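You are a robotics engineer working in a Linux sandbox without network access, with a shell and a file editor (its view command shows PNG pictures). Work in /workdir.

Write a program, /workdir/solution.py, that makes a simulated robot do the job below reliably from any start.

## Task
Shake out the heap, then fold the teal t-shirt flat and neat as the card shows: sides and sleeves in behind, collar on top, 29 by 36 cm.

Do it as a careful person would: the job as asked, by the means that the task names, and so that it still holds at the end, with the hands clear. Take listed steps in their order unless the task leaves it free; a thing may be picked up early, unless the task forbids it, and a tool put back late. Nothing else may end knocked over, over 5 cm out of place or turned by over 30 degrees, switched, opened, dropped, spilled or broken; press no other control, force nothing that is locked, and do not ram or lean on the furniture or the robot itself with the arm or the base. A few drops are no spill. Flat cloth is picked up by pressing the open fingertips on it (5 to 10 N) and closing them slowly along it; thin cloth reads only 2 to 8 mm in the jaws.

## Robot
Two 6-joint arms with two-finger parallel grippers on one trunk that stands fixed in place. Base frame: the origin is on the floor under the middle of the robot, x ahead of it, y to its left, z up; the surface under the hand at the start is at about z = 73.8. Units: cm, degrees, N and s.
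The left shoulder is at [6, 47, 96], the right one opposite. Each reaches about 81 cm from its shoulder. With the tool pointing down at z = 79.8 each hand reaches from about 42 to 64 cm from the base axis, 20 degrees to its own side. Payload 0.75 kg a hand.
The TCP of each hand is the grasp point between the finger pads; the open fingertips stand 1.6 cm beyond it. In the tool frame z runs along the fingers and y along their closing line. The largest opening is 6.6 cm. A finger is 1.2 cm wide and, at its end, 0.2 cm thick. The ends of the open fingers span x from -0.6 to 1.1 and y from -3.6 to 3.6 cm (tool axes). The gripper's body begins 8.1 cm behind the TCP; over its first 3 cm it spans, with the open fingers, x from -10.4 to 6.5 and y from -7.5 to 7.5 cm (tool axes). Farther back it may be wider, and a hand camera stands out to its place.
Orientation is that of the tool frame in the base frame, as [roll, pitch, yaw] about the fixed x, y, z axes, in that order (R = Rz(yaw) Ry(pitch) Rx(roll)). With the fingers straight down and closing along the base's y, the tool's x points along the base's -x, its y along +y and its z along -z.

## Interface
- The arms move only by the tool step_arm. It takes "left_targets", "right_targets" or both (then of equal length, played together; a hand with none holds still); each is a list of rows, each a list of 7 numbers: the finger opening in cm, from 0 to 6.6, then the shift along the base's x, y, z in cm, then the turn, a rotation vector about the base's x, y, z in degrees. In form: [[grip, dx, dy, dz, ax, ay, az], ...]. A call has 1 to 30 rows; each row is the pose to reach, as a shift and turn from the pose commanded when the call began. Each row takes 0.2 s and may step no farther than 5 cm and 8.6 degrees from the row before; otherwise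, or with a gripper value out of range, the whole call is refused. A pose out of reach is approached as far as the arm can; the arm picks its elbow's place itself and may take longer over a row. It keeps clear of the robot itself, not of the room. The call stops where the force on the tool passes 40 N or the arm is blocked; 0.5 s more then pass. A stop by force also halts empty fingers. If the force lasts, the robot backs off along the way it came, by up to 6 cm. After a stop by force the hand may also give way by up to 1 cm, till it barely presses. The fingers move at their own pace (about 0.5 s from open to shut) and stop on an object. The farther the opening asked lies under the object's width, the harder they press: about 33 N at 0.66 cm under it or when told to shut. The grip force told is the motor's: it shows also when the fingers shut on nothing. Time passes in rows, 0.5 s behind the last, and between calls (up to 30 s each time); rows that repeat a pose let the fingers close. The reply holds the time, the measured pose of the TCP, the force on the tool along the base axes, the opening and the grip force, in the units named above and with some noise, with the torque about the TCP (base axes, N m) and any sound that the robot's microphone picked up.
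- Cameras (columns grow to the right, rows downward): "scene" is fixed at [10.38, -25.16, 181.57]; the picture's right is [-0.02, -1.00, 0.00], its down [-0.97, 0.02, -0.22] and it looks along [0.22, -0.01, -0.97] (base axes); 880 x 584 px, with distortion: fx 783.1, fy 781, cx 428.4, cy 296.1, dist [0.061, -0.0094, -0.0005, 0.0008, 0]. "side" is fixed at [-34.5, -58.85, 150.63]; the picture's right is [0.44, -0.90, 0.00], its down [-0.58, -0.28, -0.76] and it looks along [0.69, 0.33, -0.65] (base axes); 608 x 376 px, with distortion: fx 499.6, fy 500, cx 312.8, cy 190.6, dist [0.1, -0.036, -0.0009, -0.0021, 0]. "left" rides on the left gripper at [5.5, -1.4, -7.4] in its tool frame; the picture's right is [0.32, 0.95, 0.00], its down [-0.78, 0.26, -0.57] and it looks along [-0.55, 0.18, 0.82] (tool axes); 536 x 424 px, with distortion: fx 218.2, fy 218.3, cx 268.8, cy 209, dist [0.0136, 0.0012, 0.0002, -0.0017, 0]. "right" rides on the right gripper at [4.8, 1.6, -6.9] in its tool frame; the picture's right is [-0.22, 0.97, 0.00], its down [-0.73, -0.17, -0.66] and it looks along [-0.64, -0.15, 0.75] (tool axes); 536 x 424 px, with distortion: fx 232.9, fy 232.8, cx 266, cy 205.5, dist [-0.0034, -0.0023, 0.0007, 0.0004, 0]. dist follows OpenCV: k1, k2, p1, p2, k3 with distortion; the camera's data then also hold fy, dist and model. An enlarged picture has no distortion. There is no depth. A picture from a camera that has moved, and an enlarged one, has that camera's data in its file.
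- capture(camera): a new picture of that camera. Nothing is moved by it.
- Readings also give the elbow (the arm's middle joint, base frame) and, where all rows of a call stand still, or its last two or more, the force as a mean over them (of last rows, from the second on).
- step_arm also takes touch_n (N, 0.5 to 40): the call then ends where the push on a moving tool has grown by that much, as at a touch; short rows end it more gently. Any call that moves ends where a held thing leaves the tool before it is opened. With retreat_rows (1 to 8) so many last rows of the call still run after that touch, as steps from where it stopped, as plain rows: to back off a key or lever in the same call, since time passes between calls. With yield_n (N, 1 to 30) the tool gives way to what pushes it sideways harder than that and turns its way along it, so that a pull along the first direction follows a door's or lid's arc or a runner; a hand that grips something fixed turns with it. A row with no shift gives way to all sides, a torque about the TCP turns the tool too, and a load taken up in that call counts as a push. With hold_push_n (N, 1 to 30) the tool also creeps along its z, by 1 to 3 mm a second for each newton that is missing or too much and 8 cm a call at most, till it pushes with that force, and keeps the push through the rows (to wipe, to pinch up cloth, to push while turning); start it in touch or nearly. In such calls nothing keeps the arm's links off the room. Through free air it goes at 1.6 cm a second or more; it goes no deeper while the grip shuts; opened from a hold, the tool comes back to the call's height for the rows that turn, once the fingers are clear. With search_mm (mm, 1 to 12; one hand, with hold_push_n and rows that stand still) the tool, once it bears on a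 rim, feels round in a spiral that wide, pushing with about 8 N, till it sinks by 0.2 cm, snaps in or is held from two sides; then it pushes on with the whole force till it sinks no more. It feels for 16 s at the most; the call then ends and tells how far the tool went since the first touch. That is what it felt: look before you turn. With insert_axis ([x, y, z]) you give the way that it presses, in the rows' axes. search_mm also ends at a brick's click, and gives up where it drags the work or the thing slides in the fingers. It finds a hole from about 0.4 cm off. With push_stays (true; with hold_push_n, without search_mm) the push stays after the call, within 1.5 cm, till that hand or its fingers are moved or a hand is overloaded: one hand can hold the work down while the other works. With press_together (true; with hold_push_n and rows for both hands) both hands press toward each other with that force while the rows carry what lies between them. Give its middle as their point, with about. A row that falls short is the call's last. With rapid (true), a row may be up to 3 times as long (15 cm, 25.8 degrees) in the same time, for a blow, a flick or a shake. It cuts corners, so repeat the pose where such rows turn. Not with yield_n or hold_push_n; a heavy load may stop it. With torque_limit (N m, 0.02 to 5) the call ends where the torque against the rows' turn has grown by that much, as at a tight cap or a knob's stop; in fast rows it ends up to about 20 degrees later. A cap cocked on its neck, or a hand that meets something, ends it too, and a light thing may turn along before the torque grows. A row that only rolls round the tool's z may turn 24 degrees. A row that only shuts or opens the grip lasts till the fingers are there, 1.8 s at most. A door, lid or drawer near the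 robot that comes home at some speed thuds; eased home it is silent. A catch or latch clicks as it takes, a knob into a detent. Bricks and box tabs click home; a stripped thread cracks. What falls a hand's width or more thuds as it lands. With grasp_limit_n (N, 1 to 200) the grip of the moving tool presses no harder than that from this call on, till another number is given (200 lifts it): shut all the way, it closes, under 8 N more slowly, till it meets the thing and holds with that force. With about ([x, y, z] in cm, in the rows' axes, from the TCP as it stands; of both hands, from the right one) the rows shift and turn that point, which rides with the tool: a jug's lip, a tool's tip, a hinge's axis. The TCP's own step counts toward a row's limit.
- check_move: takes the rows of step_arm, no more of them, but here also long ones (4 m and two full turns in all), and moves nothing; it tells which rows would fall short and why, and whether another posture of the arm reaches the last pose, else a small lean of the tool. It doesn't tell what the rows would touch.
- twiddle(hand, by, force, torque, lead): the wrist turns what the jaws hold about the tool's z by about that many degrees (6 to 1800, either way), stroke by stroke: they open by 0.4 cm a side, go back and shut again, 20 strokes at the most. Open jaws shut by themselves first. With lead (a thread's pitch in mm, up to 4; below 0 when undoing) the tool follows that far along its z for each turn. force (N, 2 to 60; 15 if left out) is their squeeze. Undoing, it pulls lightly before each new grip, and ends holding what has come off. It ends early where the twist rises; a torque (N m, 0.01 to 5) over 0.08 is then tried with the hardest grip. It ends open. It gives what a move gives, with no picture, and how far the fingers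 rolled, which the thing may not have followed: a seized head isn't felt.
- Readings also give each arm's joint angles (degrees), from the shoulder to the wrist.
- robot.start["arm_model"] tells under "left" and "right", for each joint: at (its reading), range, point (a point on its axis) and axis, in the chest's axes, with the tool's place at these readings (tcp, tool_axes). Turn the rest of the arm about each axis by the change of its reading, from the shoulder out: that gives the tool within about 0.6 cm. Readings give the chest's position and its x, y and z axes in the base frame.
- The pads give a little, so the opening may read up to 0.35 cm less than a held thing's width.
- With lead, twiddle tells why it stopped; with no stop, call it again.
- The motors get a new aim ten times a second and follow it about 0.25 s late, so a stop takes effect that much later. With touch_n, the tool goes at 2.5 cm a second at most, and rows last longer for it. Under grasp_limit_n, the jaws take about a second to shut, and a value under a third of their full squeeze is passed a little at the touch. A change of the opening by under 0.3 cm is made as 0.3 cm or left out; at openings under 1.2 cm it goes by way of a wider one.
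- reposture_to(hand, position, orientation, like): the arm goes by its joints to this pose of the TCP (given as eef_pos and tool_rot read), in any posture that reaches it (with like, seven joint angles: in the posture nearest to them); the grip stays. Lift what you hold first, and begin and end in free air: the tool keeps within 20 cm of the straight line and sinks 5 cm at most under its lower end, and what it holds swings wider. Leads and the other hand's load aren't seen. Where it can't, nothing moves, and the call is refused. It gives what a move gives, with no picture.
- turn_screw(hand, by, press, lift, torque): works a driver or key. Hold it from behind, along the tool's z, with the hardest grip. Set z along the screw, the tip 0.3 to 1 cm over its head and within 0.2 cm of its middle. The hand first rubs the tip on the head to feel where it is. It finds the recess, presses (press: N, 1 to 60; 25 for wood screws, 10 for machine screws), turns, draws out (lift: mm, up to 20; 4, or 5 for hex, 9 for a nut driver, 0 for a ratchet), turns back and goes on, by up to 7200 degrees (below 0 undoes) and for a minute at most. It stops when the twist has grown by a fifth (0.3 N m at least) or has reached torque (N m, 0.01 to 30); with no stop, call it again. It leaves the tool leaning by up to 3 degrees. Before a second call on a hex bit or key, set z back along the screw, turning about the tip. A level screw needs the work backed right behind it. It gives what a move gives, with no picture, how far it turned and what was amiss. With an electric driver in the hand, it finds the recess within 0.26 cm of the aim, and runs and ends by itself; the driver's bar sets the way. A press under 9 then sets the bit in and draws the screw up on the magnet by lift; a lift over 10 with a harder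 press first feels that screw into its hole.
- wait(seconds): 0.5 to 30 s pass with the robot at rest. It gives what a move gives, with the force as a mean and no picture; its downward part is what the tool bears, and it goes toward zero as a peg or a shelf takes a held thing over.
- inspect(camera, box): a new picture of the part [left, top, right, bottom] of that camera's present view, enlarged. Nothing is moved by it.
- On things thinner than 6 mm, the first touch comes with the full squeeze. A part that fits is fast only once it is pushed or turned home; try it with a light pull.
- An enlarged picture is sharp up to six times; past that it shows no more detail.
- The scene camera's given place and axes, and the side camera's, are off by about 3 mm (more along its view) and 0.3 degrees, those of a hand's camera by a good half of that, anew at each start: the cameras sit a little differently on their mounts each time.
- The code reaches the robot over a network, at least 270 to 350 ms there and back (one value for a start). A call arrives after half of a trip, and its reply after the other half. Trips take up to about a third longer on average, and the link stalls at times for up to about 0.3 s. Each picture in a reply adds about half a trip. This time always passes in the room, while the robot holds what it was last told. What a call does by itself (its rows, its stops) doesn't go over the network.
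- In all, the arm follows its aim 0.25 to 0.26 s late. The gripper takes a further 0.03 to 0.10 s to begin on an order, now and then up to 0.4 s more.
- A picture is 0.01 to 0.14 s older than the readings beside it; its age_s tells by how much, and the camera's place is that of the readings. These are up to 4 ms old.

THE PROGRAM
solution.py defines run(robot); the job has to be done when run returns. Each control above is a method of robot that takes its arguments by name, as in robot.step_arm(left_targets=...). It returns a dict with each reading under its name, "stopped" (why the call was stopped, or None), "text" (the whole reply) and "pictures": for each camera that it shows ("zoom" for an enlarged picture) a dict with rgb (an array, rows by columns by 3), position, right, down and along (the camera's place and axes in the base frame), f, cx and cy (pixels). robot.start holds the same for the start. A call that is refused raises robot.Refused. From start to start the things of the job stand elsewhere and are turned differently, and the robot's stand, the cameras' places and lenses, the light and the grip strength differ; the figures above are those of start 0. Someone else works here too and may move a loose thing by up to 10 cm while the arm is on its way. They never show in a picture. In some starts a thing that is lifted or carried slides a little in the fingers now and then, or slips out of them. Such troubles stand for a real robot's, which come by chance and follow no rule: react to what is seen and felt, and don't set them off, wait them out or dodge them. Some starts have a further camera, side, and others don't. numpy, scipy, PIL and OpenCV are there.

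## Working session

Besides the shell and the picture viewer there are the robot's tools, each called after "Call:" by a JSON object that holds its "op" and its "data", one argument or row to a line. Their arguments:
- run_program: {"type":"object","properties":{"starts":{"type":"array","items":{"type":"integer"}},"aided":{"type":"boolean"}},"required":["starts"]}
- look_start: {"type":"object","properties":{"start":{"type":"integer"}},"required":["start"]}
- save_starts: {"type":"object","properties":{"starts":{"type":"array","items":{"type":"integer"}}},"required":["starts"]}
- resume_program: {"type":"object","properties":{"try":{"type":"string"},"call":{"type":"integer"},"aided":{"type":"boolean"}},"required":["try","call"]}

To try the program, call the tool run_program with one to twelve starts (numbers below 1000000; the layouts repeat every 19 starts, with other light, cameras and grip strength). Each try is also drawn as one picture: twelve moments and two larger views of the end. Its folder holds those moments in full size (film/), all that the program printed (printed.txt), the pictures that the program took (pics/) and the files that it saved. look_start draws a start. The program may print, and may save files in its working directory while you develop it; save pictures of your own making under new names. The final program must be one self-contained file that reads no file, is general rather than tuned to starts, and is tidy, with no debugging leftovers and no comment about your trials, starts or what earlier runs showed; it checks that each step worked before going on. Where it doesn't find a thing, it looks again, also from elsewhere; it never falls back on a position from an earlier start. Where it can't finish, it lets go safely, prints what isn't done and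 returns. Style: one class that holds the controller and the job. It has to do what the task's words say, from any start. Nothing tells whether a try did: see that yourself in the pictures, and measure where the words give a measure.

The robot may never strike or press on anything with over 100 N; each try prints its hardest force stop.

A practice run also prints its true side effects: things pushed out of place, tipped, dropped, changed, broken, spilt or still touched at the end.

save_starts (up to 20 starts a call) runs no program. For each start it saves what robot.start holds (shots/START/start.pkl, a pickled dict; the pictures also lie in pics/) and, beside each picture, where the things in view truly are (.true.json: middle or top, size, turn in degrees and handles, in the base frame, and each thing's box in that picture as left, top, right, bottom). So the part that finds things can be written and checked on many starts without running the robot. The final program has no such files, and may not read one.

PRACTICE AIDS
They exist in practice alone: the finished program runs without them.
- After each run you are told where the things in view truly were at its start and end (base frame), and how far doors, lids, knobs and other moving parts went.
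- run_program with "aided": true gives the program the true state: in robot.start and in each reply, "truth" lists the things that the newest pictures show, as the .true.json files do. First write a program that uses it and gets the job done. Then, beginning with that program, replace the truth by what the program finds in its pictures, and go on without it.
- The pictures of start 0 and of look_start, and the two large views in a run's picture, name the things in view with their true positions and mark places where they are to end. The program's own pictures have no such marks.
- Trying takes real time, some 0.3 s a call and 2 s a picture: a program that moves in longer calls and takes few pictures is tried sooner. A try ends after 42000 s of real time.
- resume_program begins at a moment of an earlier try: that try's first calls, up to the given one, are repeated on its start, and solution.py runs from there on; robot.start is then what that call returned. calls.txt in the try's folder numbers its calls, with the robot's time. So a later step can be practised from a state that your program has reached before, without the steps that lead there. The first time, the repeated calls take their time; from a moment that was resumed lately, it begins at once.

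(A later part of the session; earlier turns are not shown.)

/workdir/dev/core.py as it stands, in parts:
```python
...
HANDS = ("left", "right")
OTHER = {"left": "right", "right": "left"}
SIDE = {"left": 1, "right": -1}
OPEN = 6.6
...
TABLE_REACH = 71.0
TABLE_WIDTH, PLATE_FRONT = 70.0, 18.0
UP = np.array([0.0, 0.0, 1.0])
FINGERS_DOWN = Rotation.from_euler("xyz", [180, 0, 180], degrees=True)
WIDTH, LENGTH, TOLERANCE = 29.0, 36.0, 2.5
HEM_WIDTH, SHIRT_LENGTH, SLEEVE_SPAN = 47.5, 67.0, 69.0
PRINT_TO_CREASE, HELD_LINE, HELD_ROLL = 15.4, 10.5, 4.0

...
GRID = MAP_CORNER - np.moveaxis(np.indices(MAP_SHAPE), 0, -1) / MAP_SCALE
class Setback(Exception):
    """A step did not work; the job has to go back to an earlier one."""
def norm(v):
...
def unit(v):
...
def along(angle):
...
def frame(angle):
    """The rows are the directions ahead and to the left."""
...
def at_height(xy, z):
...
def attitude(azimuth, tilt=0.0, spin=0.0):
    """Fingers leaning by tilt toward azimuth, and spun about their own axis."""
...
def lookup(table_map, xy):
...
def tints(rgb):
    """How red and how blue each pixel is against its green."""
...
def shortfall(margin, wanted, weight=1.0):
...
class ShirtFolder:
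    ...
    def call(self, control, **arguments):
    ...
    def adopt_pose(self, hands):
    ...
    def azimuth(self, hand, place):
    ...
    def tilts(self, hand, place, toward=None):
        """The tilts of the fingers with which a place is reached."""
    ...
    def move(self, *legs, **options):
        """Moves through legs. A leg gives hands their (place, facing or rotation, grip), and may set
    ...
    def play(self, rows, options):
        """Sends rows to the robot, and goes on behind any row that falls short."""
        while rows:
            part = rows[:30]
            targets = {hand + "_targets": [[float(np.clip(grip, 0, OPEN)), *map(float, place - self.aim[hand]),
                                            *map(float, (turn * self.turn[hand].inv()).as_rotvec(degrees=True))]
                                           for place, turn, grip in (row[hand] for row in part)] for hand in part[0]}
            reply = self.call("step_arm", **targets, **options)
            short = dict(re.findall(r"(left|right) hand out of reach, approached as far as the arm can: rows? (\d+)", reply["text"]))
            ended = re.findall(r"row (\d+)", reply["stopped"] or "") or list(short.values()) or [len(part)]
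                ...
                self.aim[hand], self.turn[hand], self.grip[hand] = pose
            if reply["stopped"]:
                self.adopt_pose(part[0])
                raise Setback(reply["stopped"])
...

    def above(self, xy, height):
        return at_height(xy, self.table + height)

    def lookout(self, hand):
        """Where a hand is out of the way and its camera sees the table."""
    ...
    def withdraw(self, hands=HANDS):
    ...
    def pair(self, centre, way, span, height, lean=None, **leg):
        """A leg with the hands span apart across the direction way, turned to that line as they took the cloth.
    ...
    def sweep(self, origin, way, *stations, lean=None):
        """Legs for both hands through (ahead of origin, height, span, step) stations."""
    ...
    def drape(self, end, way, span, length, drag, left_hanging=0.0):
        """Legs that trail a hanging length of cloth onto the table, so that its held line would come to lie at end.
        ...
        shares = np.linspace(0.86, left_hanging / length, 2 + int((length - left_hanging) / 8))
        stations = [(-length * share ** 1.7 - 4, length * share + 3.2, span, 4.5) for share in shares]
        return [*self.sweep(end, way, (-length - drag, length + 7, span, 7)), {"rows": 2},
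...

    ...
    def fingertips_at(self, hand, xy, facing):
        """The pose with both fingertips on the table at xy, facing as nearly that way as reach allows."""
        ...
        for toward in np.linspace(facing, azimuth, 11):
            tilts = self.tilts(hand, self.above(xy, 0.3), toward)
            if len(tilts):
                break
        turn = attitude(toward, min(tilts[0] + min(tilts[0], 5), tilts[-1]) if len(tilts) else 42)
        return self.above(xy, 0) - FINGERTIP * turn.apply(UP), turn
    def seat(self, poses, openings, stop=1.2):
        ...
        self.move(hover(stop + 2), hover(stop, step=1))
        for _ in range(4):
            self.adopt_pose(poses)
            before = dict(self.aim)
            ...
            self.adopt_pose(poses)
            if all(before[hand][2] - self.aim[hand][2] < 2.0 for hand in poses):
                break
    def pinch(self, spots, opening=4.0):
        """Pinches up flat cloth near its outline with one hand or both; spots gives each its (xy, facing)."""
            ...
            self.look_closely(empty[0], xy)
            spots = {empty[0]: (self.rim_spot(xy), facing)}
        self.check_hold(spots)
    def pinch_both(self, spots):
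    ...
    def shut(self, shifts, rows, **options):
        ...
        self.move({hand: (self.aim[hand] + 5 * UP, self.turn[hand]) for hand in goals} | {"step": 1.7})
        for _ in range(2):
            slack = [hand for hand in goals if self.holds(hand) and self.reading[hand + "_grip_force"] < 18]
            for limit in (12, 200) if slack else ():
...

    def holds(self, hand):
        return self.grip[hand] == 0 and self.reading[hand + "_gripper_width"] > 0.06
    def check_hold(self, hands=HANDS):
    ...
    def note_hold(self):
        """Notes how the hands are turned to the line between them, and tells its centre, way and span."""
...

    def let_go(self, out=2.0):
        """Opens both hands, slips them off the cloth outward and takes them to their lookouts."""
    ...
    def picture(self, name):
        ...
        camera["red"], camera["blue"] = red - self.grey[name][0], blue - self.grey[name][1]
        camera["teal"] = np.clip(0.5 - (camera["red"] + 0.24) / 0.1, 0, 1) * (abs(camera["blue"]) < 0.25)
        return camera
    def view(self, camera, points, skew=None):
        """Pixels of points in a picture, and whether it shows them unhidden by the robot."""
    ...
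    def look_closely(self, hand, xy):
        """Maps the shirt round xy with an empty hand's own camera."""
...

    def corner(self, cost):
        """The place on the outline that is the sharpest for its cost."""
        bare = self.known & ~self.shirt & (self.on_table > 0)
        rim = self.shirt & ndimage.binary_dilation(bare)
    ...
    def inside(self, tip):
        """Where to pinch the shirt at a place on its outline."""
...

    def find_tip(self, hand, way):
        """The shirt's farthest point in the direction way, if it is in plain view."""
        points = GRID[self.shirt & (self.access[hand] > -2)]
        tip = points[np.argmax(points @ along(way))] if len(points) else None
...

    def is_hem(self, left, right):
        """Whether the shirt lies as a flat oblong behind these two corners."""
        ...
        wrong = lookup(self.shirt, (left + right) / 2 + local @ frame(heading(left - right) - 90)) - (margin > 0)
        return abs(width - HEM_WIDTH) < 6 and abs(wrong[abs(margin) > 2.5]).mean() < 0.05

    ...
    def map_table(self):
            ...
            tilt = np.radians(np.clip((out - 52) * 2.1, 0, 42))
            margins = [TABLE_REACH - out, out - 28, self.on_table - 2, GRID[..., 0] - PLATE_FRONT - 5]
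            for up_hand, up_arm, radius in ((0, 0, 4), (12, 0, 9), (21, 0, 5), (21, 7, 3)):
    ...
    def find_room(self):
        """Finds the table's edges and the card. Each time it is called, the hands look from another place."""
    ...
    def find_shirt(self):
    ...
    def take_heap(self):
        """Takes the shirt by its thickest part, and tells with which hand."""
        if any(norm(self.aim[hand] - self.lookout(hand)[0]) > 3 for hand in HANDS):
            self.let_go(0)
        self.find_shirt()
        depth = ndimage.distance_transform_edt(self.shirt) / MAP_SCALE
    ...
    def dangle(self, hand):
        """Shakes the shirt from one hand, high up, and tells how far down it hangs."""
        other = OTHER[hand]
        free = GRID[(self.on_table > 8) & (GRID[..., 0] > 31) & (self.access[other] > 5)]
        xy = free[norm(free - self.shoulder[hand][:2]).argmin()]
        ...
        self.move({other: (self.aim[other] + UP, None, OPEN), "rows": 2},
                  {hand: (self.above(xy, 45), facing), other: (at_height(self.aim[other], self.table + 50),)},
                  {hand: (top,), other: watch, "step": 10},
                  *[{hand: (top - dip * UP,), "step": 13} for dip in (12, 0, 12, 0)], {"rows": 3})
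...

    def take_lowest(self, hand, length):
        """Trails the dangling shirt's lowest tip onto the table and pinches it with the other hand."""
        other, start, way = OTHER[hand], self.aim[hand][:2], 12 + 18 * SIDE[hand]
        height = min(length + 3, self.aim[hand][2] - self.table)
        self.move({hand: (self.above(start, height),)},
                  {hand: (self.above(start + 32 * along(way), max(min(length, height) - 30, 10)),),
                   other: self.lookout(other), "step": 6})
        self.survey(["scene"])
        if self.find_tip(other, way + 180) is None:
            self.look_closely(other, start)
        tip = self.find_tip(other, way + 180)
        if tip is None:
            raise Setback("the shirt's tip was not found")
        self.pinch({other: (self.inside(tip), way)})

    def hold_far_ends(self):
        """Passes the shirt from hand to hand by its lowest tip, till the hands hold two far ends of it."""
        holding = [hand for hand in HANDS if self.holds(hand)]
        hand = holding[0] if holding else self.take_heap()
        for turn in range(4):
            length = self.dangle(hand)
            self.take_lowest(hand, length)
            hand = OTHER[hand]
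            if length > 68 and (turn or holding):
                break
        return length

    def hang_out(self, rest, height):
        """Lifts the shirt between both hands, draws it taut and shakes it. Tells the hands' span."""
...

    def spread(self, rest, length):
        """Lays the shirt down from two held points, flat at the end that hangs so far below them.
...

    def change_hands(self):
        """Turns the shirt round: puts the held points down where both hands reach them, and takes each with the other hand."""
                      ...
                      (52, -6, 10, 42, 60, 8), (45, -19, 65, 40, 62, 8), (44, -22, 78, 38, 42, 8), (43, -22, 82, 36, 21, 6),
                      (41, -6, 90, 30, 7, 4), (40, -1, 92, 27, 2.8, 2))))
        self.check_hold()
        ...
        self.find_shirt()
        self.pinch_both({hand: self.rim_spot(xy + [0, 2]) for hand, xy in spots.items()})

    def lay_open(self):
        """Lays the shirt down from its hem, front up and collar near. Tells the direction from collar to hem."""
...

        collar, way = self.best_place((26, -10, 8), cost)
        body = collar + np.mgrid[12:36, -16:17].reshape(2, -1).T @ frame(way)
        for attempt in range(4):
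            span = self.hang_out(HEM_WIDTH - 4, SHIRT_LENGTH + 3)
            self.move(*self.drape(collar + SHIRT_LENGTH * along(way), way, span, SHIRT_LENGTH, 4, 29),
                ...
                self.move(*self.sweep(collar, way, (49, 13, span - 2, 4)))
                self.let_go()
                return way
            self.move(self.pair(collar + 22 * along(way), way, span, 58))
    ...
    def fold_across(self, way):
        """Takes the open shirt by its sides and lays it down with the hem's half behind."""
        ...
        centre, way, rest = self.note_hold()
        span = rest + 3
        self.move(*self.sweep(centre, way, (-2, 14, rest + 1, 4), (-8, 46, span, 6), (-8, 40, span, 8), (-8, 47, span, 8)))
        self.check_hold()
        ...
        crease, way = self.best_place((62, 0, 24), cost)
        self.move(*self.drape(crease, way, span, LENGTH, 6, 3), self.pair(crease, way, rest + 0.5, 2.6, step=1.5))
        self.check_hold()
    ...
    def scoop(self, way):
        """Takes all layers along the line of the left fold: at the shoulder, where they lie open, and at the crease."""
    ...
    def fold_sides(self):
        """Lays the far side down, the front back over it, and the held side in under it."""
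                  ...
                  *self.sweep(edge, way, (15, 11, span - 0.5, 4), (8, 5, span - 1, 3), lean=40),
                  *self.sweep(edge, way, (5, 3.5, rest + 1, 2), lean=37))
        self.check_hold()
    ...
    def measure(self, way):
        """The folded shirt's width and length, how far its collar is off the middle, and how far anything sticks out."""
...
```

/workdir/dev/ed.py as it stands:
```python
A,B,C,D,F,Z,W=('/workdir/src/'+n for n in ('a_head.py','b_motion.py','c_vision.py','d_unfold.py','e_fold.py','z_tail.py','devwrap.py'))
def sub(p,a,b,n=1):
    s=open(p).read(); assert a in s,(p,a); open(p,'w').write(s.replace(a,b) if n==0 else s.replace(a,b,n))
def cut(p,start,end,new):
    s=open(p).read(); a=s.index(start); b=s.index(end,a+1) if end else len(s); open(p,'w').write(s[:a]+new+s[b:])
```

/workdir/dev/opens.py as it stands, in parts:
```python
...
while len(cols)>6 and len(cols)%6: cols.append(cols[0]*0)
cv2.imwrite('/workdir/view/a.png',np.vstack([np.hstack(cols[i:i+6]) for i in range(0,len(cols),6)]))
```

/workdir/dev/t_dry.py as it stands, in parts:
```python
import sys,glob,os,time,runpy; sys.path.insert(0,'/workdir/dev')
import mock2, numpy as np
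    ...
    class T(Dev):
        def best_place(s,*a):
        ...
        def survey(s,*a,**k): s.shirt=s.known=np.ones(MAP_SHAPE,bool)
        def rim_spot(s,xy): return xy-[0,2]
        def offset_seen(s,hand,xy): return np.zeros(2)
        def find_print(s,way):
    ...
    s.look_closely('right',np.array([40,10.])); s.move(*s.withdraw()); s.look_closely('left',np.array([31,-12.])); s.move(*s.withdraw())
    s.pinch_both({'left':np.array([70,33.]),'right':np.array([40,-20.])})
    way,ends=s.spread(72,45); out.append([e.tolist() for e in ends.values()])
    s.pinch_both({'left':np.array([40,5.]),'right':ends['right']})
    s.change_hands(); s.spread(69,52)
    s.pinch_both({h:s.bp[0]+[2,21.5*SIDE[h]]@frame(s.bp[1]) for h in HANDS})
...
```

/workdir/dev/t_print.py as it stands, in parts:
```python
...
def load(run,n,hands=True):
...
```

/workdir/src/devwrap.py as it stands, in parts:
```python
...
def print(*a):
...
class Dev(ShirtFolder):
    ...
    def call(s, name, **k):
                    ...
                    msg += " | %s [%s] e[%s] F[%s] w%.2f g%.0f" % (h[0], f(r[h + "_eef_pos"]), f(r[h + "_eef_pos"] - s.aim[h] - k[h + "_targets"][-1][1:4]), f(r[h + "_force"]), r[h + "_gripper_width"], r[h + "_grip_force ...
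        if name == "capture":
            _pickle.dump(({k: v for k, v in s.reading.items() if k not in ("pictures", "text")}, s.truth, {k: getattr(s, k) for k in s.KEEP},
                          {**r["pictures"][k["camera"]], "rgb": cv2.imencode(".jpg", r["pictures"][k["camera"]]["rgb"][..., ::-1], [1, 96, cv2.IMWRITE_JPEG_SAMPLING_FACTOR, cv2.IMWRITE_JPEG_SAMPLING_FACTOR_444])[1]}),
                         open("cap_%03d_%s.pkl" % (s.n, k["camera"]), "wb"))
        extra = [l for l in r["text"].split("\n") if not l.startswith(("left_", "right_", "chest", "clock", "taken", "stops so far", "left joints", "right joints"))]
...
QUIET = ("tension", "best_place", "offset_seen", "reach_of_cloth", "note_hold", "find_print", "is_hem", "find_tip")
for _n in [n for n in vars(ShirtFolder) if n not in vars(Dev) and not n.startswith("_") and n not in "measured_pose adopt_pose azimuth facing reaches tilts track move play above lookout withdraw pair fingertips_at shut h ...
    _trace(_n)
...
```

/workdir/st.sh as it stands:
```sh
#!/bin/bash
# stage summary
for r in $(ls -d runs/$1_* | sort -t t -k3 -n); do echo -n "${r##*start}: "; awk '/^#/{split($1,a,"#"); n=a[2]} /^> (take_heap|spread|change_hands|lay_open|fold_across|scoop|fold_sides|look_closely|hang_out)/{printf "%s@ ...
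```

```bash
cd /workdir; rm -rf src_033; cp -r src src_033; cat > /tmp/e.py <<'EOF'
import sys; sys.path.insert(0,'/workdir/dev')
from ed import *
sub(A,"PRINT_TO_CREASE, HELD_LINE, HELD_ROLL = 15.4, 10.5, 4.0","PRINT_TO_CREASE, HELD_LINE = 15.8, 11.2")
sub(A,"HEM_WIDTH, SHIRT_LENGTH, SLEEVE_SPAN = 47.5, 67.0, 69.0","HEM_WIDTH, SHIRT_LENGTH, SLEEVE_SPAN, SLEEVES_TO_HEM = 47.5, 67.0, 69.0, 53.5")
# play
cut(B,'            if reply["stopped"]:\n','    def above','''            astray = part[0] if reply["stopped"] else short
            self.adopt_pose(astray)
            if reply["stopped"] and "left the tool" not in reply["stopped"]:
                raise Setback(reply["stopped"])
            rows = rows[done:]
            if astray and rows:
                return self.move(*({**row, "step": 14} for row in rows[min(2, len(rows) - 1):]), **options)

''')
sub(B,"stations = [(-length * share ** 1.7 - 4, length","stations = [(36 * (share - share ** 1.7) - length * share - 4, length")
sub(B,'''            tilts = self.tilts(hand, self.above(xy, 0.3), toward)
            if len(tilts):
                break
        turn = attitude(toward, min(tilts[0] + min(tilts[0], 5), tilts[-1]) if len(tilts) else 42)''','''            tilts = self.tilts(hand, self.above(xy + along(azimuth), 0.3), toward)
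            if len(tilts) > 8:
                break
        turn = attitude(toward, min(tilts[0] + min(tilts[0], 3), tilts[-1]) if len(tilts) else 42)''')
sub(B,"        for _ in range(4):\n            self.adopt_pose(poses)","        for _ in range(6):\n            self.adopt_pose(poses)")
sub(B,"if all(before[hand][2] - self.aim[hand][2] < 2.0 for hand in poses):",'if all(before[hand][2] - self.aim[hand][2] < (2.0 if self.reading[hand + "_force"][2] > 3.2 else 0.3) for hand in poses):')
sub(B,"self.rim_spot(xy), facing","self.rim_spot(empty[0], xy), facing")
cut(B,"        for _ in range(2):\n            slack","    def holds",'''        for gentle in (12, 17, 7):
            slack = [hand for hand in goals if self.holds(hand) and self.reading[hand + "_grip_force"] < 18]
            for limit in (gentle, 200) if slack else ():
                self.move({hand: (self.aim[hand], self.turn[hand]) for hand in slack}, grasp_limit_n=limit)

''')
cut(B,"    def let_go",None,'''    def let_go(self, out=2.0, hands=HANDS):
        """Opens the hands, slips them off the cloth outward and takes them to their lookouts."""
        line = unit((self.aim["left"] - self.aim["right"]) * [1, 1, 0])
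        self.move({hand: (self.aim[hand] + 0.3 * SIDE[hand] * line, self.turn[hand], 3.5) for hand in hands} | {"rows": 3},
                  {hand: (self.aim[hand] + out * SIDE[hand] * line + 3 * UP,) for hand in hands} | {"step": 2},
                  *self.withdraw(hands))

    def put_down(self):
        """Brings whatever is held back to the middle of the table, and the hands to their lookouts."""
        for hand in sorted(HANDS, key=self.holds):
            if self.holds(hand) and not self.holds(OTHER[hand]):
                self.move({hand: (at_height(self.aim[hand], max(self.aim[hand][2], self.table + 50)),)},
                          {hand: (self.above(MIDDLE, 70), self.azimuth(hand, MIDDLE))}, {hand: (self.above(MIDDLE, 9),), "step": 6})
            if self.grip[hand] < OPEN or norm(self.aim[hand] - self.lookout(hand)[0]) > 3:
                self.let_go(0, [hand])
''')
sub(A,"UP = np.array","MIDDLE = np.array([45.0, -7.0])\nUP = np.array")
# vision
sub(C,'''        camera["teal"] = np.clip(0.5 - (camera["red"] + 0.24) / 0.1, 0, 1) * (abs(camera["blue"]) < 0.25)''','''        threshold = np.interp(camera["rgb"][..., 1], [170, 230], [0.24, 0.13])
        camera["teal"] = np.clip(-1.9 - 2.4 * camera["red"] / threshold, 0, 1) * (abs(camera["blue"]) < 0.25) * (red < -0.05)''')
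sub(C,'''    def corner(self, cost):
        """The place on the outline that is the sharpest for its cost."""
        bare = self.known & ~self.shirt & (self.on_table > 0)''','''    def corner(self, cost):
        """The place on the outline that is the sharpest for its cost."""
        bare = self.known & ~self.shirt''')
cut(C,"    def rim_spot","    def find_tip",'''    def rim_spot(self, hand, xy):
        return self.inside(self.corner(lambda places: 0.04 * norm(places - xy) + shortfall(lookup(self.access[hand], places), 0, 0.05)))

''')
sub(C,"(self.access[hand] > -2)]","(self.access[hand] > 0)]")
sub(C,"return abs(width - HEM_WIDTH) < 6 and abs(wrong[abs(margin) > 2.5]).mean() < 0.05","return -8 < width - HEM_WIDTH < 5 and abs(wrong[abs(margin) > 2.5]).mean() < 0.06")
sub(C,"GRID[..., 0] - PLATE_FRONT - 5]","GRID[..., 0] - np.maximum(26, 6 + 0.37 * abs(offset[..., 1]))]")
# unfolding
sub(D,'''        if any(norm(self.aim[hand] - self.lookout(hand)[0]) > 3 for hand in HANDS):
            self.let_go(0)
''','')
sub(D,"(GRID[..., 0] > 31) & (self.access[other] > 5)]","(self.access[other] > 8.5)]")
sub(D,'''                  {hand: (self.above(xy, 45), facing), other: (at_height(self.aim[other], self.table + 50),)},
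                  {hand: (top,), other: watch, "step": 10},''','''                  {other: (at_height(self.aim[other], self.table + 45),)}, {other: watch, "step": 10},
                  {hand: (self.above(xy, 45), facing)}, {hand: (top,), "step": 10},''')
cut(D,"    def take_lowest","    def hang_out",'''    def take_lowest(self, hand, length):
        """Trails the dangling shirt's lowest tip onto the table and pinches it with the other hand."""
        other, start = OTHER[hand], self.aim[hand][:2]
        height = min(length + 3, self.aim[hand][2] - self.table)
        self.move({hand: (self.above(start, height),)},
                  {hand: (self.above(start + [29, 0], max(min(length, height) - 28, 10)),), other: self.lookout(other), "step": 6})
        self.check_hold([hand])
        self.survey(["scene"])
        if self.find_tip(other) is None:
            self.look_closely(other, start)
        tip = self.find_tip(other)
        if tip is None or norm(tip - self.aim[hand][:2]) < 16:
            raise Setback("the shirt's tip was not found")
        self.pinch({other: (self.inside(tip), 0.0)})

    def hold_far_ends(self):
        """Passes the shirt from hand to hand by its lowest tip, till the hands hold two far ends of it."""
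        hand = self.take_heap()
        for turn in range(4):
            length = self.dangle(hand)
            self.take_lowest(hand, length)
            hand = OTHER[hand]
            if length > 68 and turn:
                break
        return length

''')
cut(C,"    def find_tip","    def is_hem",'''    def find_tip(self, hand):
        """The shirt's nearest point, if it is in plain view."""
        points = GRID[self.shirt & (self.access[hand] > 0)]
        tip = points[np.argmin(points[:, 0])] if len(points) else None
        return tip if len(points) and self.known[norm(GRID - tip) < 3].all() else None

''')
cut(D,"    def spread","    def change_hands",'''    def spread(self, rest):
        """Lays the shirt down from two held points, flat at its lower end.
        Tells the direction of the lay and where the held points were left."""
        def cost(place):
            return (sum(shortfall(lookup(self.access[hand], place(0, SIDE[hand] * 23)), 3) for hand in HANDS)
                    + sum(shortfall(lookup(self.off_card, place(ahead, -25)), 5, 0.6) for ahead in (8, 16, 24)))

        edge, way = self.best_place((35, -6, 0), cost)
        span = self.hang_out(rest, SLEEVES_TO_HEM + 6)
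        ends = {}
        for hand in HANDS:
            free = GRID[self.access[hand] > 5]
            ends[hand] = free[norm(free - edge - [37, SIDE[hand] * 0.44 * span] @ frame(way)).argmin()]
        self.move(*self.drape(edge + SLEEVES_TO_HEM * along(way), way, span, SLEEVES_TO_HEM, 8, 21),
                  *({hand: (self.above(ends[hand] + ahead * along(way), height),) for hand in HANDS} | {"step": 3}
                    for ahead, height in ((2, 9), (0, 2.8))))
        self.check_hold()
        self.let_go(1.0)
        self.find_shirt()
        return way, ends

    def hold_hem(self):
        """Shakes the shirt out: from two far ends, then from its sleeves, till each hand can take a corner of the hem."""
        rest = min(self.hold_far_ends(), 78) - 2
        for _ in range(4):
            way, ends = self.spread(rest)
            low = min(end @ along(way) for end in ends.values()) - 12
            left, right, tip = (self.corner(lambda places: pull * places @ along(way + aside) + shortfall(-places @ along(way), -low, 0.02))
                                for pull, aside in ((0.025, -40), (0.025, 40), (0.01, 0)))
            if self.is_hem(left, right):
                return self.pinch_both({"left": self.inside(left), "right": self.inside(right)})
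            hand, other = sorted(HANDS, key=lambda hand: norm(ends[hand] - tip))
            self.pinch_both({hand: self.rim_spot(hand, tip), other: self.rim_spot(other, ends[other])})
            rest = SLEEVE_SPAN
        raise Setback("the hem's corners did not come free")

''')
sub(D,"(41, -6, 90, 30, 7, 4), (40, -1, 92, 27, 2.8, 2))))","(42, -6, 90, 29, 7, 4), (41.5, -1, 92, 26, 2.8, 2))))")
sub(D,"self.rim_spot(xy + [0, 2])","self.rim_spot(hand, xy + [0, 2])")
sub(D,'''        collar, way = self.best_place((26, -10, 8), cost)
''','''        collar, way = self.best_place((26, -10, 8), cost)
        rest = self.note_hold()[2] + 2
''')
sub(D,"self.hang_out(HEM_WIDTH - 4, SHIRT","self.hang_out(rest, SHIRT")
# folding
sub(F,"        span = rest + 3\n","        rest = max(rest, HEM_WIDTH - 7)\n        span = rest + 4.5\n")
sub(F,"self.move(*self.drape(crease, way, span, LENGTH, 6, 3), self.pair(crease, way, rest + 0.5, 2.6, step=1.5))",
 """self.move(*self.drape(crease - 4 * along(way), way, span, LENGTH, 5, 3),
                  *self.sweep(crease, way, (-2, 3.5, span - 1, 2), (0, 2.6, rest + 1, 1.5)))""")
cut(F,'''                  *self.sweep(edge, way, (5, 3.5''',"        self.let_go()\n        return way + 90",'''                  *self.sweep(edge, way, (5, 3.5, rest + 1, 2), lean=37),
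                  *self.sweep(edge, way, (-2, 3, rest + 0.5, 1.5), lean=33))
        self.check_hold()
''')
sub(W,"rim_spot inside pinch_both","rim_spot inside pinch_both reach_of_cloth")
sub(W,'if name == "capture":','if name in ("capture", "inspect"):\n            key = k["camera"] if name == "capture" else "zoom"')
sub(W,'{**r["pictures"][k["camera"]], "rgb": cv2.imencode(".jpg", r["pictures"][k["camera"]]["rgb"]','{**r["pictures"][key], "rgb": cv2.imencode(".jpg", r["pictures"][key]["rgb"]')
sub(W,'% (s.n, k["camera"]), "wb"','% (s.n, key), "wb"')
EOF
python3 /tmp/e.py; sed -i 's/def rim_spot(s,xy)/def rim_spot(s,hand,xy)/; s/s.spread(72,45)/s.spread(72)/; s/s.spread(69,52)/s.spread(69)/' dev/t_dry.py
python3 - <<'EOF'
import sys; sys.path.insert(0,'/workdir/dev')
from ed import *
T='/workdir/dev/t_dry.py'
sub(T,"    s.pinch_both({'left':np.array([70,33.])","""    s.find_tip=lambda h: s.aim[OTHER[h]][:2]-[27,0]; s.inside=lambda t:t; s.picture=lambda n:dict(s.robot.pics['scene'],teal=np.ones((999,999)),**{k:np.array(s.robot.pics['scene'][k]) for k in ('position','right','down','along')})
    s.pinch({'right':(np.array([36,-12.]),45.)})
    for h,L in (('right',45),('left',75),('right',75)): s.dangle(h); out.append((s.aim[h]-[0,0,s.table]).round().tolist()); s.take_lowest(h,L)
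    s.put_down()
    s.pinch_both({'left':np.array([70,33.])""")
EOF
python3 build.py dev dev/s_full.py; python3 dev/t_dry.py
```

```text
1 [[35.0, -8.0, 82.0], [36.0, 7.0, 80.0], [35.0, -8.0, 81.0], ([37.0, -5.0], -4.0), [[69.25, 28.25], [67.75, -24.0]], ([37.0, -5.0], -4.0), ([26.0, -5.0], 6.0), ([63.0, 0.0], 20.0), ([37.0, -7.0], 2.0)] 428
13 [[35.0, -8.0, 82.0], [39.0, 5.0, 76.0], [35.0, -8.0, 81.0], ([38.0, -10.0], -6.0), [[67.75, 23.75], [65.0, -39.5]], ([38.0, -10.0], -6.0), ([27.0, -10.0], 8.0), ([65.0, -4.0], 20.0), ([38.0, -9.0], 6.0)] 428
15 [[35.0, -8.0, 82.0], [40.0, 3.0, 75.0], [35.0, -8.0, 81.0], ([39.0, -12.0], -4.0), [[67.75, 23.75], [66.25, -40.0]], ([39.0, -12.0], -4.0), ([27.0, -10.0], 8.0), ([65.0, -4.0], 20.0), ([38.0, -11.0], 8.0)] 429
5 [[35.0, -8.0, 82.0], [38.0, 6.0, 79.0], [35.0, -8.0, 81.0], ([38.0, -7.0], -2.0), [[69.25, 28.25], [70.0, -33.75]], ([38.0, -7.0], -2.0), ([27.0, -9.0], 8.0), ([64.0, -3.0], 18.0), ([37.0, -7.0], 2.0)] 427
9 [[35.0, -8.0, 82.0], [38.0, 7.0, 79.0], [35.0, -8.0, 81.0], ([39.0, -4.0], -6.0), [[69.25, 28.25], [66.5, -36.0]], ([39.0, -4.0], -6.0), ([27.0, -10.0], 8.0), ([64.0, -3.0], 20.0), ([37.0, -7.0], 2.0)] 427
35 [[35.0, -8.0, 82.0], [41.0, 5.0, 76.0], [35.0, -8.0, 81.0], ([40.0, -9.0], -6.0), [[68.25, 25.25], [69.5, -29.25]], ([40.0, -9.0], -6.0), ([27.0, -10.0], 8.0), ([64.0, -3.0], 20.0), ([38.0, -11.0], 8.0)] 429
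0 [[35.0, -8.0, 82.0], [41.0, 2.0, 74.0], [35.0, -8.0, 81.0], ([40.0, -12.0], -6.0), [[67.75, 23.75], [66.5, -41.75]], ([40.0, -12.0], -6.0), ([27.0, -10.0], 8.0), ([65.0, -4.0], 20.0), ([38.0, -13.0], 10.0)] 429
```

```bash
cd /workdir; cat > dev/t_teal.py <<'EOF'
import sys,glob,pickle,numpy as np,cv2
sys.path.insert(0,'/workdir/dev')
from core import *
out=[]
for f in sorted(glob.glob('/workdir/runs/0[23][38]_*/cap_*.pkl')):
    name=f.split('_')[-1][:-4]
    rd,tr,st,cam=pickle.load(open(f,'rb'))
    if name not in st['grey']: continue
    rgb=cv2.imdecode(cam['rgb'],1)[...,::-1]; red,blue=tints(rgb); r,b=red-st['grey'][name][0],blue-st['grey'][name][1]
    old=(r<-.24)&(abs(b)<.25); new=(r<-np.interp(rgb[...,1],[170,230],[.24,.13]))&(abs(b)<.25)&(red<-.05)
    d=(old!=new).mean()
    if d>.004:
        im=rgb[...,::-1].copy(); im[new&~old]=(0,0,255); im[old&~new]=(255,0,0); im=cv2.resize(im,(300,230)); cv2.putText(im,f[14:-4],(2,14),0,.45,(0,0,0),1); out.append((d,f,im))
out.sort(key=lambda o:-o[0]); seen={}; ims=[]
for d,f,im in out:
    k=(f.split('/')[3],f.split('_')[-1]); seen[k]=seen.get(k,0)+1
    if seen[k]<=3: ims.append(im)
ims=ims[:18]
while len(ims)%6: ims.append(ims[0]*0)
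print(len(out)); cv2.imwrite('/workdir/view/a.png',np.vstack([np.hstack(ims[i:i+6]) for i in range(0,len(ims),6)]))
EOF
python3 dev/t_teal.py
```

```text
61
```

View /workdir/view/a.png

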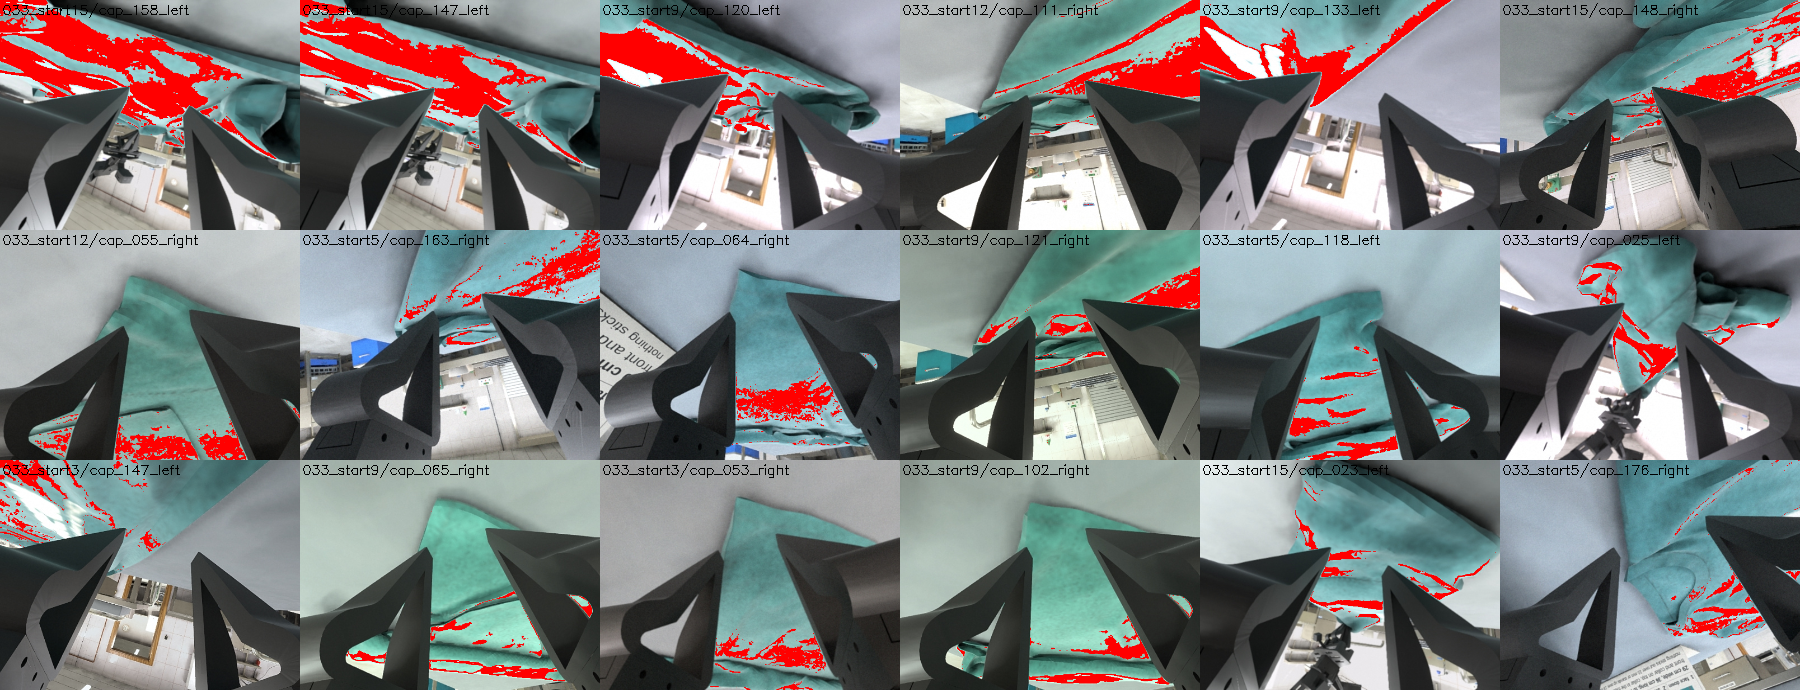

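```bash
cd /workdir; python3 - <<'EOF'
import sys; sys.path.insert(0,'/workdir/dev')
from ed import *
sub(D,"(self.on_table > 8) & (self.access[other] > 8.5)]","(self.on_table > 6.5) & (self.access[other] > 4) & (GRID[..., 0] > 34)\n                    & (norm(GRID - self.shoulder[other][:2]) < TABLE_REACH - 8.5)]")
EOF
cat > dev/s_full.py <<'EOF'
def stereo(s, origin, way):
    for aside in (-18, -4):
        s.move({"right": (s.above(origin + [aside, 11] @ frame(way), 34), way - 90)}, {"rows": 2})
        s.call("capture", camera="right"); s.call("inspect", camera="right", box=[60, 0, 536, 230])
    return round(s.truth["top_z"] - s.table, 1)
def pats(s, way):
    origin, way = s.find_print(way)
    print("> stereo", origin.round(2).tolist(), way)
    tops = [stereo(s, origin, way)]
    for spots in (((-11, 0),), ((-18, 8), (-17, 0), (-18, -8))):
        for spot in spots:
            p, R = s.fingertips_at("right", origin + spot @ frame(way), way - 90)
            s.move({"right": (p + 9 * UP, R, OPEN), "step": 7}, {"right": (p + 0.8 * UP, R), "step": 3}, {"rows": 2}, {"right": (p + 9 * UP, R), "step": 4})
        s.call("capture", camera="scene"); tops.append(round(s.truth["top_z"] - s.table, 1))
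    print("> stereo", origin.round(2).tolist(), way)
    s.move({"right": (s.aim["right"] + 15 * UP,)})
    stereo(s, origin, way)
    print("PATS", tops)
s.find_room()
while True:
    try:
        s.put_down(); s.hold_hem(); s.scoop(s.fold_across(s.lay_open())); way = s.fold_sides(); m = s.measure(way)
        print("END", np.round(m, 1), round(s.truth["top_z"] - s.table, 1), round(s.reading["clock"]))
        pats(s, way)
        break
    except Setback as e:
        import traceback
        print("SET", round(s.reading["clock"]), str(e)[:70], [f.name for f in traceback.extract_tb(e.__traceback__) if f.name not in ("f", "move", "play", "check_hold")][1:])
        s.survey(["scene"])
        if s.reading["clock"] > 130:
            s.put_down()
            break
EOF
python3 build.py dev dev/s_full.py; python3 dev/t_dry.py | cut -c1-100
```

```text
1 [[34.0, -9.0, 82.0], [34.0, 9.0, 82.0], [34.0, -9.0, 82.0], ([37.0, -5.0], -4.0), [[69.25, 28.25],
13 [[34.0, -9.0, 82.0], [36.0, 7.0, 80.0], [34.0, -9.0, 82.0], ([38.0, -10.0], -6.0), [[67.75, 23.75
15 [[34.0, -9.0, 82.0], [36.0, 6.0, 79.0], [34.0, -9.0, 82.0], ([39.0, -12.0], -4.0), [[67.75, 23.75
5 [[34.0, -9.0, 82.0], [34.0, 8.0, 82.0], [34.0, -9.0, 82.0], ([38.0, -7.0], -2.0), [[69.25, 28.25],
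9 [[34.0, -9.0, 82.0], [34.0, 9.0, 82.0], [34.0, -9.0, 82.0], ([39.0, -4.0], -6.0), [[69.25, 28.25],
35 [[34.0, -9.0, 82.0], [37.0, 7.0, 79.0], [34.0, -9.0, 82.0], ([40.0, -9.0], -6.0), [[68.25, 25.25]
0 [[34.0, -9.0, 82.0], [38.0, 5.0, 78.0], [34.0, -9.0, 82.0], ([40.0, -12.0], -6.0), [[67.75, 23.75]
```

Call:
{"op": "run_program", "data": {
  "starts": [0,1,2,4,6,8,9,10,11,13,35,37],
  "aided": true
}}

```text
start 0: the program ran to its end; ended at 245 s after 122 calls; force stops 0; side effects: none; picture: runs/035_start0/film.png
truly, at the start (base frame, cm): teal t-shirt middle [35.5, -13.3, 78.2], its own corners (two of the hem, then the upper outer ends) [[42.1, -20.0, 74.2], [33.3, -13.7, 74.0], [50.2, -11.4, 75.0], [35.3, -22.4, 74.0]], the middle of its top edge [30.8, -2.9, 74.3], 12% lying open; folding card middle [37.9, -62.9, 83.7], turned -141.0 degrees
truly, at the end (base frame, cm): teal t-shirt middle [46.3, -8.6, 75.4], its own corners (two of the hem, then the upper outer ends) [[30.4, -4.3, 74.3], [45.2, 9.5, 74.0], [52.4, -14.2, 76.0], [46.5, -20.4, 74.4]], the middle of its top edge [45.5, -32.5, 74.0], 36% lying open
END [35.  46.7 -0.3  7.2] 5.1 217
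PATS [5.1, 5.1, 5.1]

start 1: the program ran to its end; ended at 242 s after 109 calls; force stops 0; side effects: none; picture: runs/035_start1/film.png
truly, at the start (base frame, cm): teal t-shirt middle [34.7, -4.2, 79.2], its own corners (two of the hem, then the upper outer ends) [[31.3, 4.3, 74.0], [31.9, 1.3, 73.9], [24.9, -1.8, 76.4], [26.2, -2.0, 73.9]], the middle of its top edge [36.2, -6.9, 82.5], 10% lying open
truly, at the end (base frame, cm): teal t-shirt middle [47.7, -11.3, 77.3], its own corners (two of the hem, then the upper outer ends) [[49.0, -8.8, 74.8], [56.7, 1.5, 74.2], [44.0, -11.3, 73.9], [44.1, -4.7, 79.9]], the middle of its top edge [43.9, -14.9, 78.4], 13% lying open; folding card middle [43.0, -51.7, 83.6], turned -145.0 degrees
SET 223 the right hand has no cloth in it ['hold_hem', 'spread']

start 2: the program ran to its end; ended at 436 s after 209 calls; force stops 0; side effects: none; picture: runs/035_start2/film.png
truly, at the start (base frame, cm): teal t-shirt middle [36.4, -10.8, 77.9], its own corners (two of the hem, then the upper outer ends) [[43.5, -17.0, 73.9], [34.3, -11.4, 73.7], [51.0, -7.8, 74.7], [37.0, -20.0, 73.6]], the middle of its top edge [31.0, -0.8, 74.0], 12% lying open; folding card middle [38.1, -54.3, 83.3], turned -147.0 degrees
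truly, at the end (base frame, cm): teal t-shirt middle [49.9, -8.8, 74.8], its own corners (two of the hem, then the upper outer ends) [[67.3, -26.5, 73.7], [48.4, -23.7, 74.7], [52.2, -7.0, 73.6], [53.8, -17.7, 73.6]], the middle of its top edge [47.5, -24.0, 75.7], 30% lying open
END [34.2 34.5 -1.6  2.4] 4.3 408
PATS [4.3, 4.3, 4.3]

start 4: the program ran to its end; ended at 329 s after 156 calls; force stops 0; side effects: none; picture: runs/035_start4/film.png
truly, at the start (base frame, cm): teal t-shirt middle [35.3, -7.6, 78.7], its own corners (two of the hem, then the upper outer ends) [[28.9, -0.8, 74.7], [37.4, -7.3, 74.4], [20.5, -9.1, 75.4], [35.7, 1.5, 74.4]], the middle of its top edge [39.5, -18.2, 74.7], 12% lying open
truly, at the end (base frame, cm): teal t-shirt middle [48.3, -4.3, 76.0], its own corners (two of the hem, then the upper outer ends) [[34.9, -1.0, 74.5], [47.6, 11.1, 75.2], [54.2, -13.3, 75.9], [49.8, -13.8, 74.4]], the middle of its top edge [53.5, -26.9, 74.5], 32% lying open
END [29.  44.1 -0.6  0.7] 6.6 300
PATS [6.6, 6.6, 6.6]

start 6: the program ran to its end; ended at 317 s after 144 calls; force stops 0; side effects: none; picture: runs/035_start6/film.png
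truly, at the start (base frame, cm): teal t-shirt middle [36.5, -3.2, 77.6], its own corners (two of the hem, then the upper outer ends) [[29.5, 3.0, 73.6], [38.6, -2.7, 73.4], [21.9, -6.0, 74.4], [36.1, 5.9, 73.4]], the middle of its top edge [41.8, -13.4, 73.7], 12% lying open; folding card middle [35.0, -49.8, 83.1], turned -118.0 degrees
truly, at the end (base frame, cm): teal t-shirt middle [47.6, -8.7, 77.4], its own corners (two of the hem, then the upper outer ends) [[44.8, -19.4, 74.9], [44.5, -15.8, 81.0], [35.8, -15.1, 73.4], [45.5, -11.0, 73.7]], the middle of its top edge [49.7, -13.6, 85.3], 12% lying open; folding card middle [35.2, -49.9, 83.1], turned -119.0 degrees
SET 304 stopped in row 4 (left hand): the arm was blocked; the commanded pose  ['fold_sides']

start 8: the program ran to its end; ended at 292 s after 136 calls; force stops 0; side effects: none; picture: runs/035_start8/film.png
truly, at the start (base frame, cm): teal t-shirt middle [36.6, -7.2, 77.5], its own corners (two of the hem, then the upper outer ends) [[29.8, -0.7, 73.5], [38.7, -6.8, 73.2], [21.9, -9.5, 74.2], [36.6, 1.9, 73.2]], the middle of its top edge [41.4, -17.6, 73.5], 12% lying open; folding card middle [32.0, -56.7, 82.9], turned -118.0 degrees
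truly, at the end (base frame, cm): teal t-shirt middle [50.7, -5.9, 74.7], its own corners (two of the hem, then the upper outer ends) [[51.9, -18.9, 73.2], [50.2, -19.6, 73.2], [52.3, -9.0, 74.0], [50.2, -9.2, 73.2]], the middle of its top edge [49.3, -23.4, 74.7], 28% lying open
END [32.6 34.8 -1.4  2.4] 5.8 264
PATS [5.8, 5.7, 5.7]

start 9: the program ran to its end; ended at 299 s after 142 calls; force stops 0; side effects: none; picture: runs/035_start9/film.png
truly, at the start (base frame, cm): teal t-shirt middle [34.4, -8.9, 77.6], its own corners (two of the hem, then the upper outer ends) [[41.6, -14.9, 73.6], [32.3, -9.5, 73.4], [48.9, -5.5, 74.4], [35.1, -18.0, 73.3]], the middle of its top edge [28.8, 1.1, 73.7], 12% lying open; folding card middle [32.5, -56.7, 83.0], turned -112.0 degrees
truly, at the end (base frame, cm): teal t-shirt middle [46.4, -5.3, 77.3], its own corners (two of the hem, then the upper outer ends) [[46.6, -13.7, 75.4], [46.0, 0.7, 73.8], [43.7, -6.5, 80.8], [49.3, 2.4, 73.6]], the middle of its top edge [40.2, -6.2, 75.0], 14% lying open; folding card middle [32.5, -56.7, 83.0], turned -112.0 degrees
SET 285 the hem's corners did not come free ['hold_hem']

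start 10: the program ran to its end; ended at 337 s after 136 calls; force stops 0; side effects: none; picture: runs/035_start10/film.png
truly, at the start (base frame, cm): teal t-shirt middle [35.3, -8.6, 78.9], its own corners (two of the hem, then the upper outer ends) [[42.1, -15.1, 74.9], [33.2, -9.0, 74.7], [50.0, -6.3, 75.7], [35.4, -17.7, 74.7]], the middle of its top edge [30.4, 1.7, 75.0], 12% lying open
truly, at the end (base frame, cm): teal t-shirt middle [46.0, -3.5, 78.3], its own corners (two of the hem, then the upper outer ends) [[40.2, -5.1, 81.9], [53.1, -16.0, 76.4], [45.8, 2.1, 74.7], [48.8, 1.4, 74.7]], the middle of its top edge [55.8, -11.0, 74.9], 13% lying open; folding card middle [34.8, -60.6, 84.4], turned -155.0 degrees
SET 322 the hem's corners did not come free ['hold_hem']

start 11: the program ran to its end; ended at 260 s after 127 calls; force stops 0; side effects: none; picture: runs/035_start11/film.png
truly, at the start (base frame, cm): teal t-shirt middle [36.4, -8.0, 78.9], its own corners (two of the hem, then the upper outer ends) [[39.0, -16.8, 73.7], [38.7, -13.7, 73.7], [45.9, -11.4, 76.1], [44.7, -11.1, 73.6]], the middle of its top edge [35.2, -5.2, 82.3], 10% lying open; folding card middle [30.9, -59.3, 83.3], turned -139.0 degrees
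truly, at the end (base frame, cm): teal t-shirt middle [56.5, -6.1, 74.6], its own corners (two of the hem, then the upper outer ends) [[78.0, -23.0, 79.7], [69.6, 12.0, 76.4], [40.4, 15.0, 73.6], [44.4, -31.1, 74.4]], the middle of its top edge [38.1, -7.9, 73.7], 65% lying open; folding card middle [30.9, -59.3, 83.3], turned -139.0 degrees
SET 258 the shirt's sides do not lie open ['fold_across']

start 13: the program ran to its end; ended at 297 s after 130 calls; force stops 0; side effects: none; picture: runs/035_start13/film.png
truly, at the start (base frame, cm): teal t-shirt middle [34.3, -8.3, 78.5], its own corners (two of the hem, then the upper outer ends) [[31.8, 0.6, 73.3], [32.1, -2.5, 73.3], [24.8, -4.8, 75.7], [26.1, -5.1, 73.2]], the middle of its top edge [35.5, -11.1, 81.9], 10% lying open
truly, at the end (base frame, cm): teal t-shirt middle [44.3, -5.6, 76.9], its own corners (two of the hem, then the upper outer ends) [[39.3, -12.8, 74.1], [38.6, -10.2, 77.6], [41.4, -13.0, 75.3], [46.5, -11.3, 73.2]], the middle of its top edge [46.1, -3.0, 81.3], 14% lying open; folding card middle [34.5, -60.7, 82.9], turned -146.0 degrees
SET 284 stopped in row 4 (left hand): the arm was blocked; the commanded pose  ['fold_sides']

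start 35: the program ran to its end; ended at 274 s after 134 calls; force stops 0; side effects: none; picture: runs/035_start35/film.png
truly, at the start (base frame, cm): teal t-shirt middle [38.8, -6.5, 77.5], its own corners (two of the hem, then the upper outer ends) [[31.6, -0.4, 73.5], [40.9, -5.9, 73.3], [24.2, -9.6, 74.3], [38.2, 2.6, 73.2]], the middle of its top edge [44.3, -16.5, 73.6], 12% lying open; folding card middle [43.4, -54.9, 82.9], turned -156.0 degrees
truly, at the end (base frame, cm): teal t-shirt middle [47.7, -12.9, 74.7], its own corners (two of the hem, then the upper outer ends) [[57.4, -28.9, 73.2], [50.5, -25.4, 73.3], [47.8, -17.3, 73.6], [42.1, -18.6, 73.2]], the middle of its top edge [50.0, -29.6, 74.7], 25% lying open
END [27.1 36.3 -0.3  1.3] 4.6 245
PATS [4.6, 4.6, 4.6]

start 37: the program ran to its end; ended at 359 s after 163 calls; force stops 0; side effects: none; picture: runs/035_start37/film.png
truly, at the start (base frame, cm): teal t-shirt middle [38.6, -6.7, 77.7], its own corners (two of the hem, then the upper outer ends) [[32.0, 0.0, 73.7], [40.8, -6.3, 73.5], [23.9, -8.6, 74.5], [38.8, 2.4, 73.4]], the middle of its top edge [43.2, -17.1, 73.8], 12% lying open
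truly, at the end (base frame, cm): teal t-shirt middle [58.6, -7.4, 74.5], its own corners (two of the hem, then the upper outer ends) [[78.5, -21.2, 78.9], [74.1, -3.7, 75.7], [37.5, 11.5, 73.4], [44.8, -30.7, 73.8]], the middle of its top edge [32.6, -10.5, 73.5], 60% lying open; folding card middle [40.8, -60.4, 83.1], turned -145.0 degrees
SET 356 the shirt's sides do not lie open ['fold_across']
```

```bash
cd /workdir; ./st.sh 035; grep -h '!!' runs/035_*/log.txt | sed 's/.*!!//' | sed 's/row [0-9]*//g' | cut -c1-160 | sort | uniq -c | sort -rn | head -12; python3 dev/at.py 035 '< is_hem' 7 270
```

```text
0: take_h@5 [41.5] [71.5] spread@42 hang_o@42 [69.5] [True] lay_op@62 hang_o@62 [44.9] fold_a@71 scoop@84 fold_s@96 END 
1: take_h@5 [52.5] [77.0] spread@42 hang_o@42 [81.0] [False] spread@61 hang_o@61 [57.96] [False] spread@78 hang_o@78 [74.52] [False] spread@99 hang_o@99 [57.96] SET 
2: take_h@5 [38.5] [67.0] [64.5] [73.0] spread@69 hang_o@69 [71.0] [False] spread@87 hang_o@87 [57.96] [False] spread@107 hang_o@107 [74.52] [False] spread@128 hang_o@128 [74.52] [True] lay_op@149 hang_o@149 [43.1] fold_a@158 scoop@171 fold_s@183 END 
4: take_h@5 [40.5] [76.0] spread@39 hang_o@39 [79.92] [False] spread@58 hang_o@58 [74.52] [True] lay_op@77 hang_o@77 [47.27] change@85 hang_o@98 [47.27] fold_a@107 scoop@120 fold_s@130 END 
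6: take_h@5 [37.5] [75.5] spread@40 hang_o@40 [79.38] [False] spread@61 hang_o@61 [74.52] [True] lay_op@80 hang_o@80 [44.53] change@88 hang_o@105 [44.53] fold_a@114 scoop@128 fold_s@138 SET 
8: take_h@5 [39.5] [80.5] spread@40 hang_o@40 [82.08] [False] spread@59 hang_o@59 [63.48] [True] lay_op@76 hang_o@76 [47.9] fold_a@85 scoop@98 fold_s@110 END 
9: take_h@5 [44.5] [64.5] [70.0] spread@64 hang_o@64 [68.0] [False] spread@82 hang_o@82 [69.0] [False] spread@100 hang_o@100 [69.0] [False] spread@118 hang_o@118 [69.0] [False] SET 
10: take_h@5 [40.5] [63.5] [74.5] spread@54 hang_o@54 [78.3] [False] spread@74 hang_o@74 [69.0] [False] spread@92 hang_o@92 [74.52] [False] spread@113 hang_o@113 [74.52] [False] SET 
11: take_h@5 [65.0] [66.0] [81.0] spread@52 hang_o@52 [82.08] [False] spread@73 hang_o@73 [63.48] [True] lay_op@92 hang_o@92 [47.01] change@100 hang_o@115 [43.53] fold_a@123 SET 
13: take_h@5 [53.0] [72.5] spread@44 hang_o@44 [70.5] [False] spread@62 hang_o@62 [69.0] [True] lay_op@80 hang_o@80 [44.87] fold_a@89 look_c@101 scoop@112 fold_s@124 SET 
35: take_h@5 [37.0] [72.0] spread@43 hang_o@43 [75.6] [True] lay_op@65 hang_o@65 [46.13] fold_a@74 look_c@84 scoop@96 fold_s@108 END 
37: take_h@5 [39.5] [72.0] look_c@34 spread@42 hang_o@42 [75.6] [False] spread@61 hang_o@61 [74.52] [True] lay_op@82 hang_o@82 [47.13] change@90 hang_o@103 [47.13] change@111 hang_o@126 [43.64] change@133 hang_o@149 [47.13] fold_a@159 SET 
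      4  stopped in  (right hand): the held thing left the tool; the commanded pose is now the measured one
      4  1.16 times; it has an f, cx and cy of its own
      4  1.12 times; it has an f, cx and cy of its own
      4  1.11 times; it has an f, cx and cy of its own
      4  1.10 times; it has an f, cx and cy of its own
      4  1.05 times; it has an f, cx and cy of its own
      2  stopped in  (left hand): the arm was blocked; the commanded pose is now the measured one
      1  right hand out of reach, approached as far as the arm can:  (: the arm is stretched; short by 0.3 cm and 0.0 degrees)
      1  right hand out of reach, approached as far as the arm can:  (: joint 5 at its end (1 is at the shoulder); short by 1.6 cm and 7.0 degrees)
      1  right hand out of reach, approached as far as the arm can:  (: joint 5 at its end (1 is at the shoulder); short by 0.6 cm and 0.0 degrees)
      1  left hand out of reach, approached as far as the arm can:  (: the arm is stretched; short by 0.9 cm and 3.0 degrees)
```

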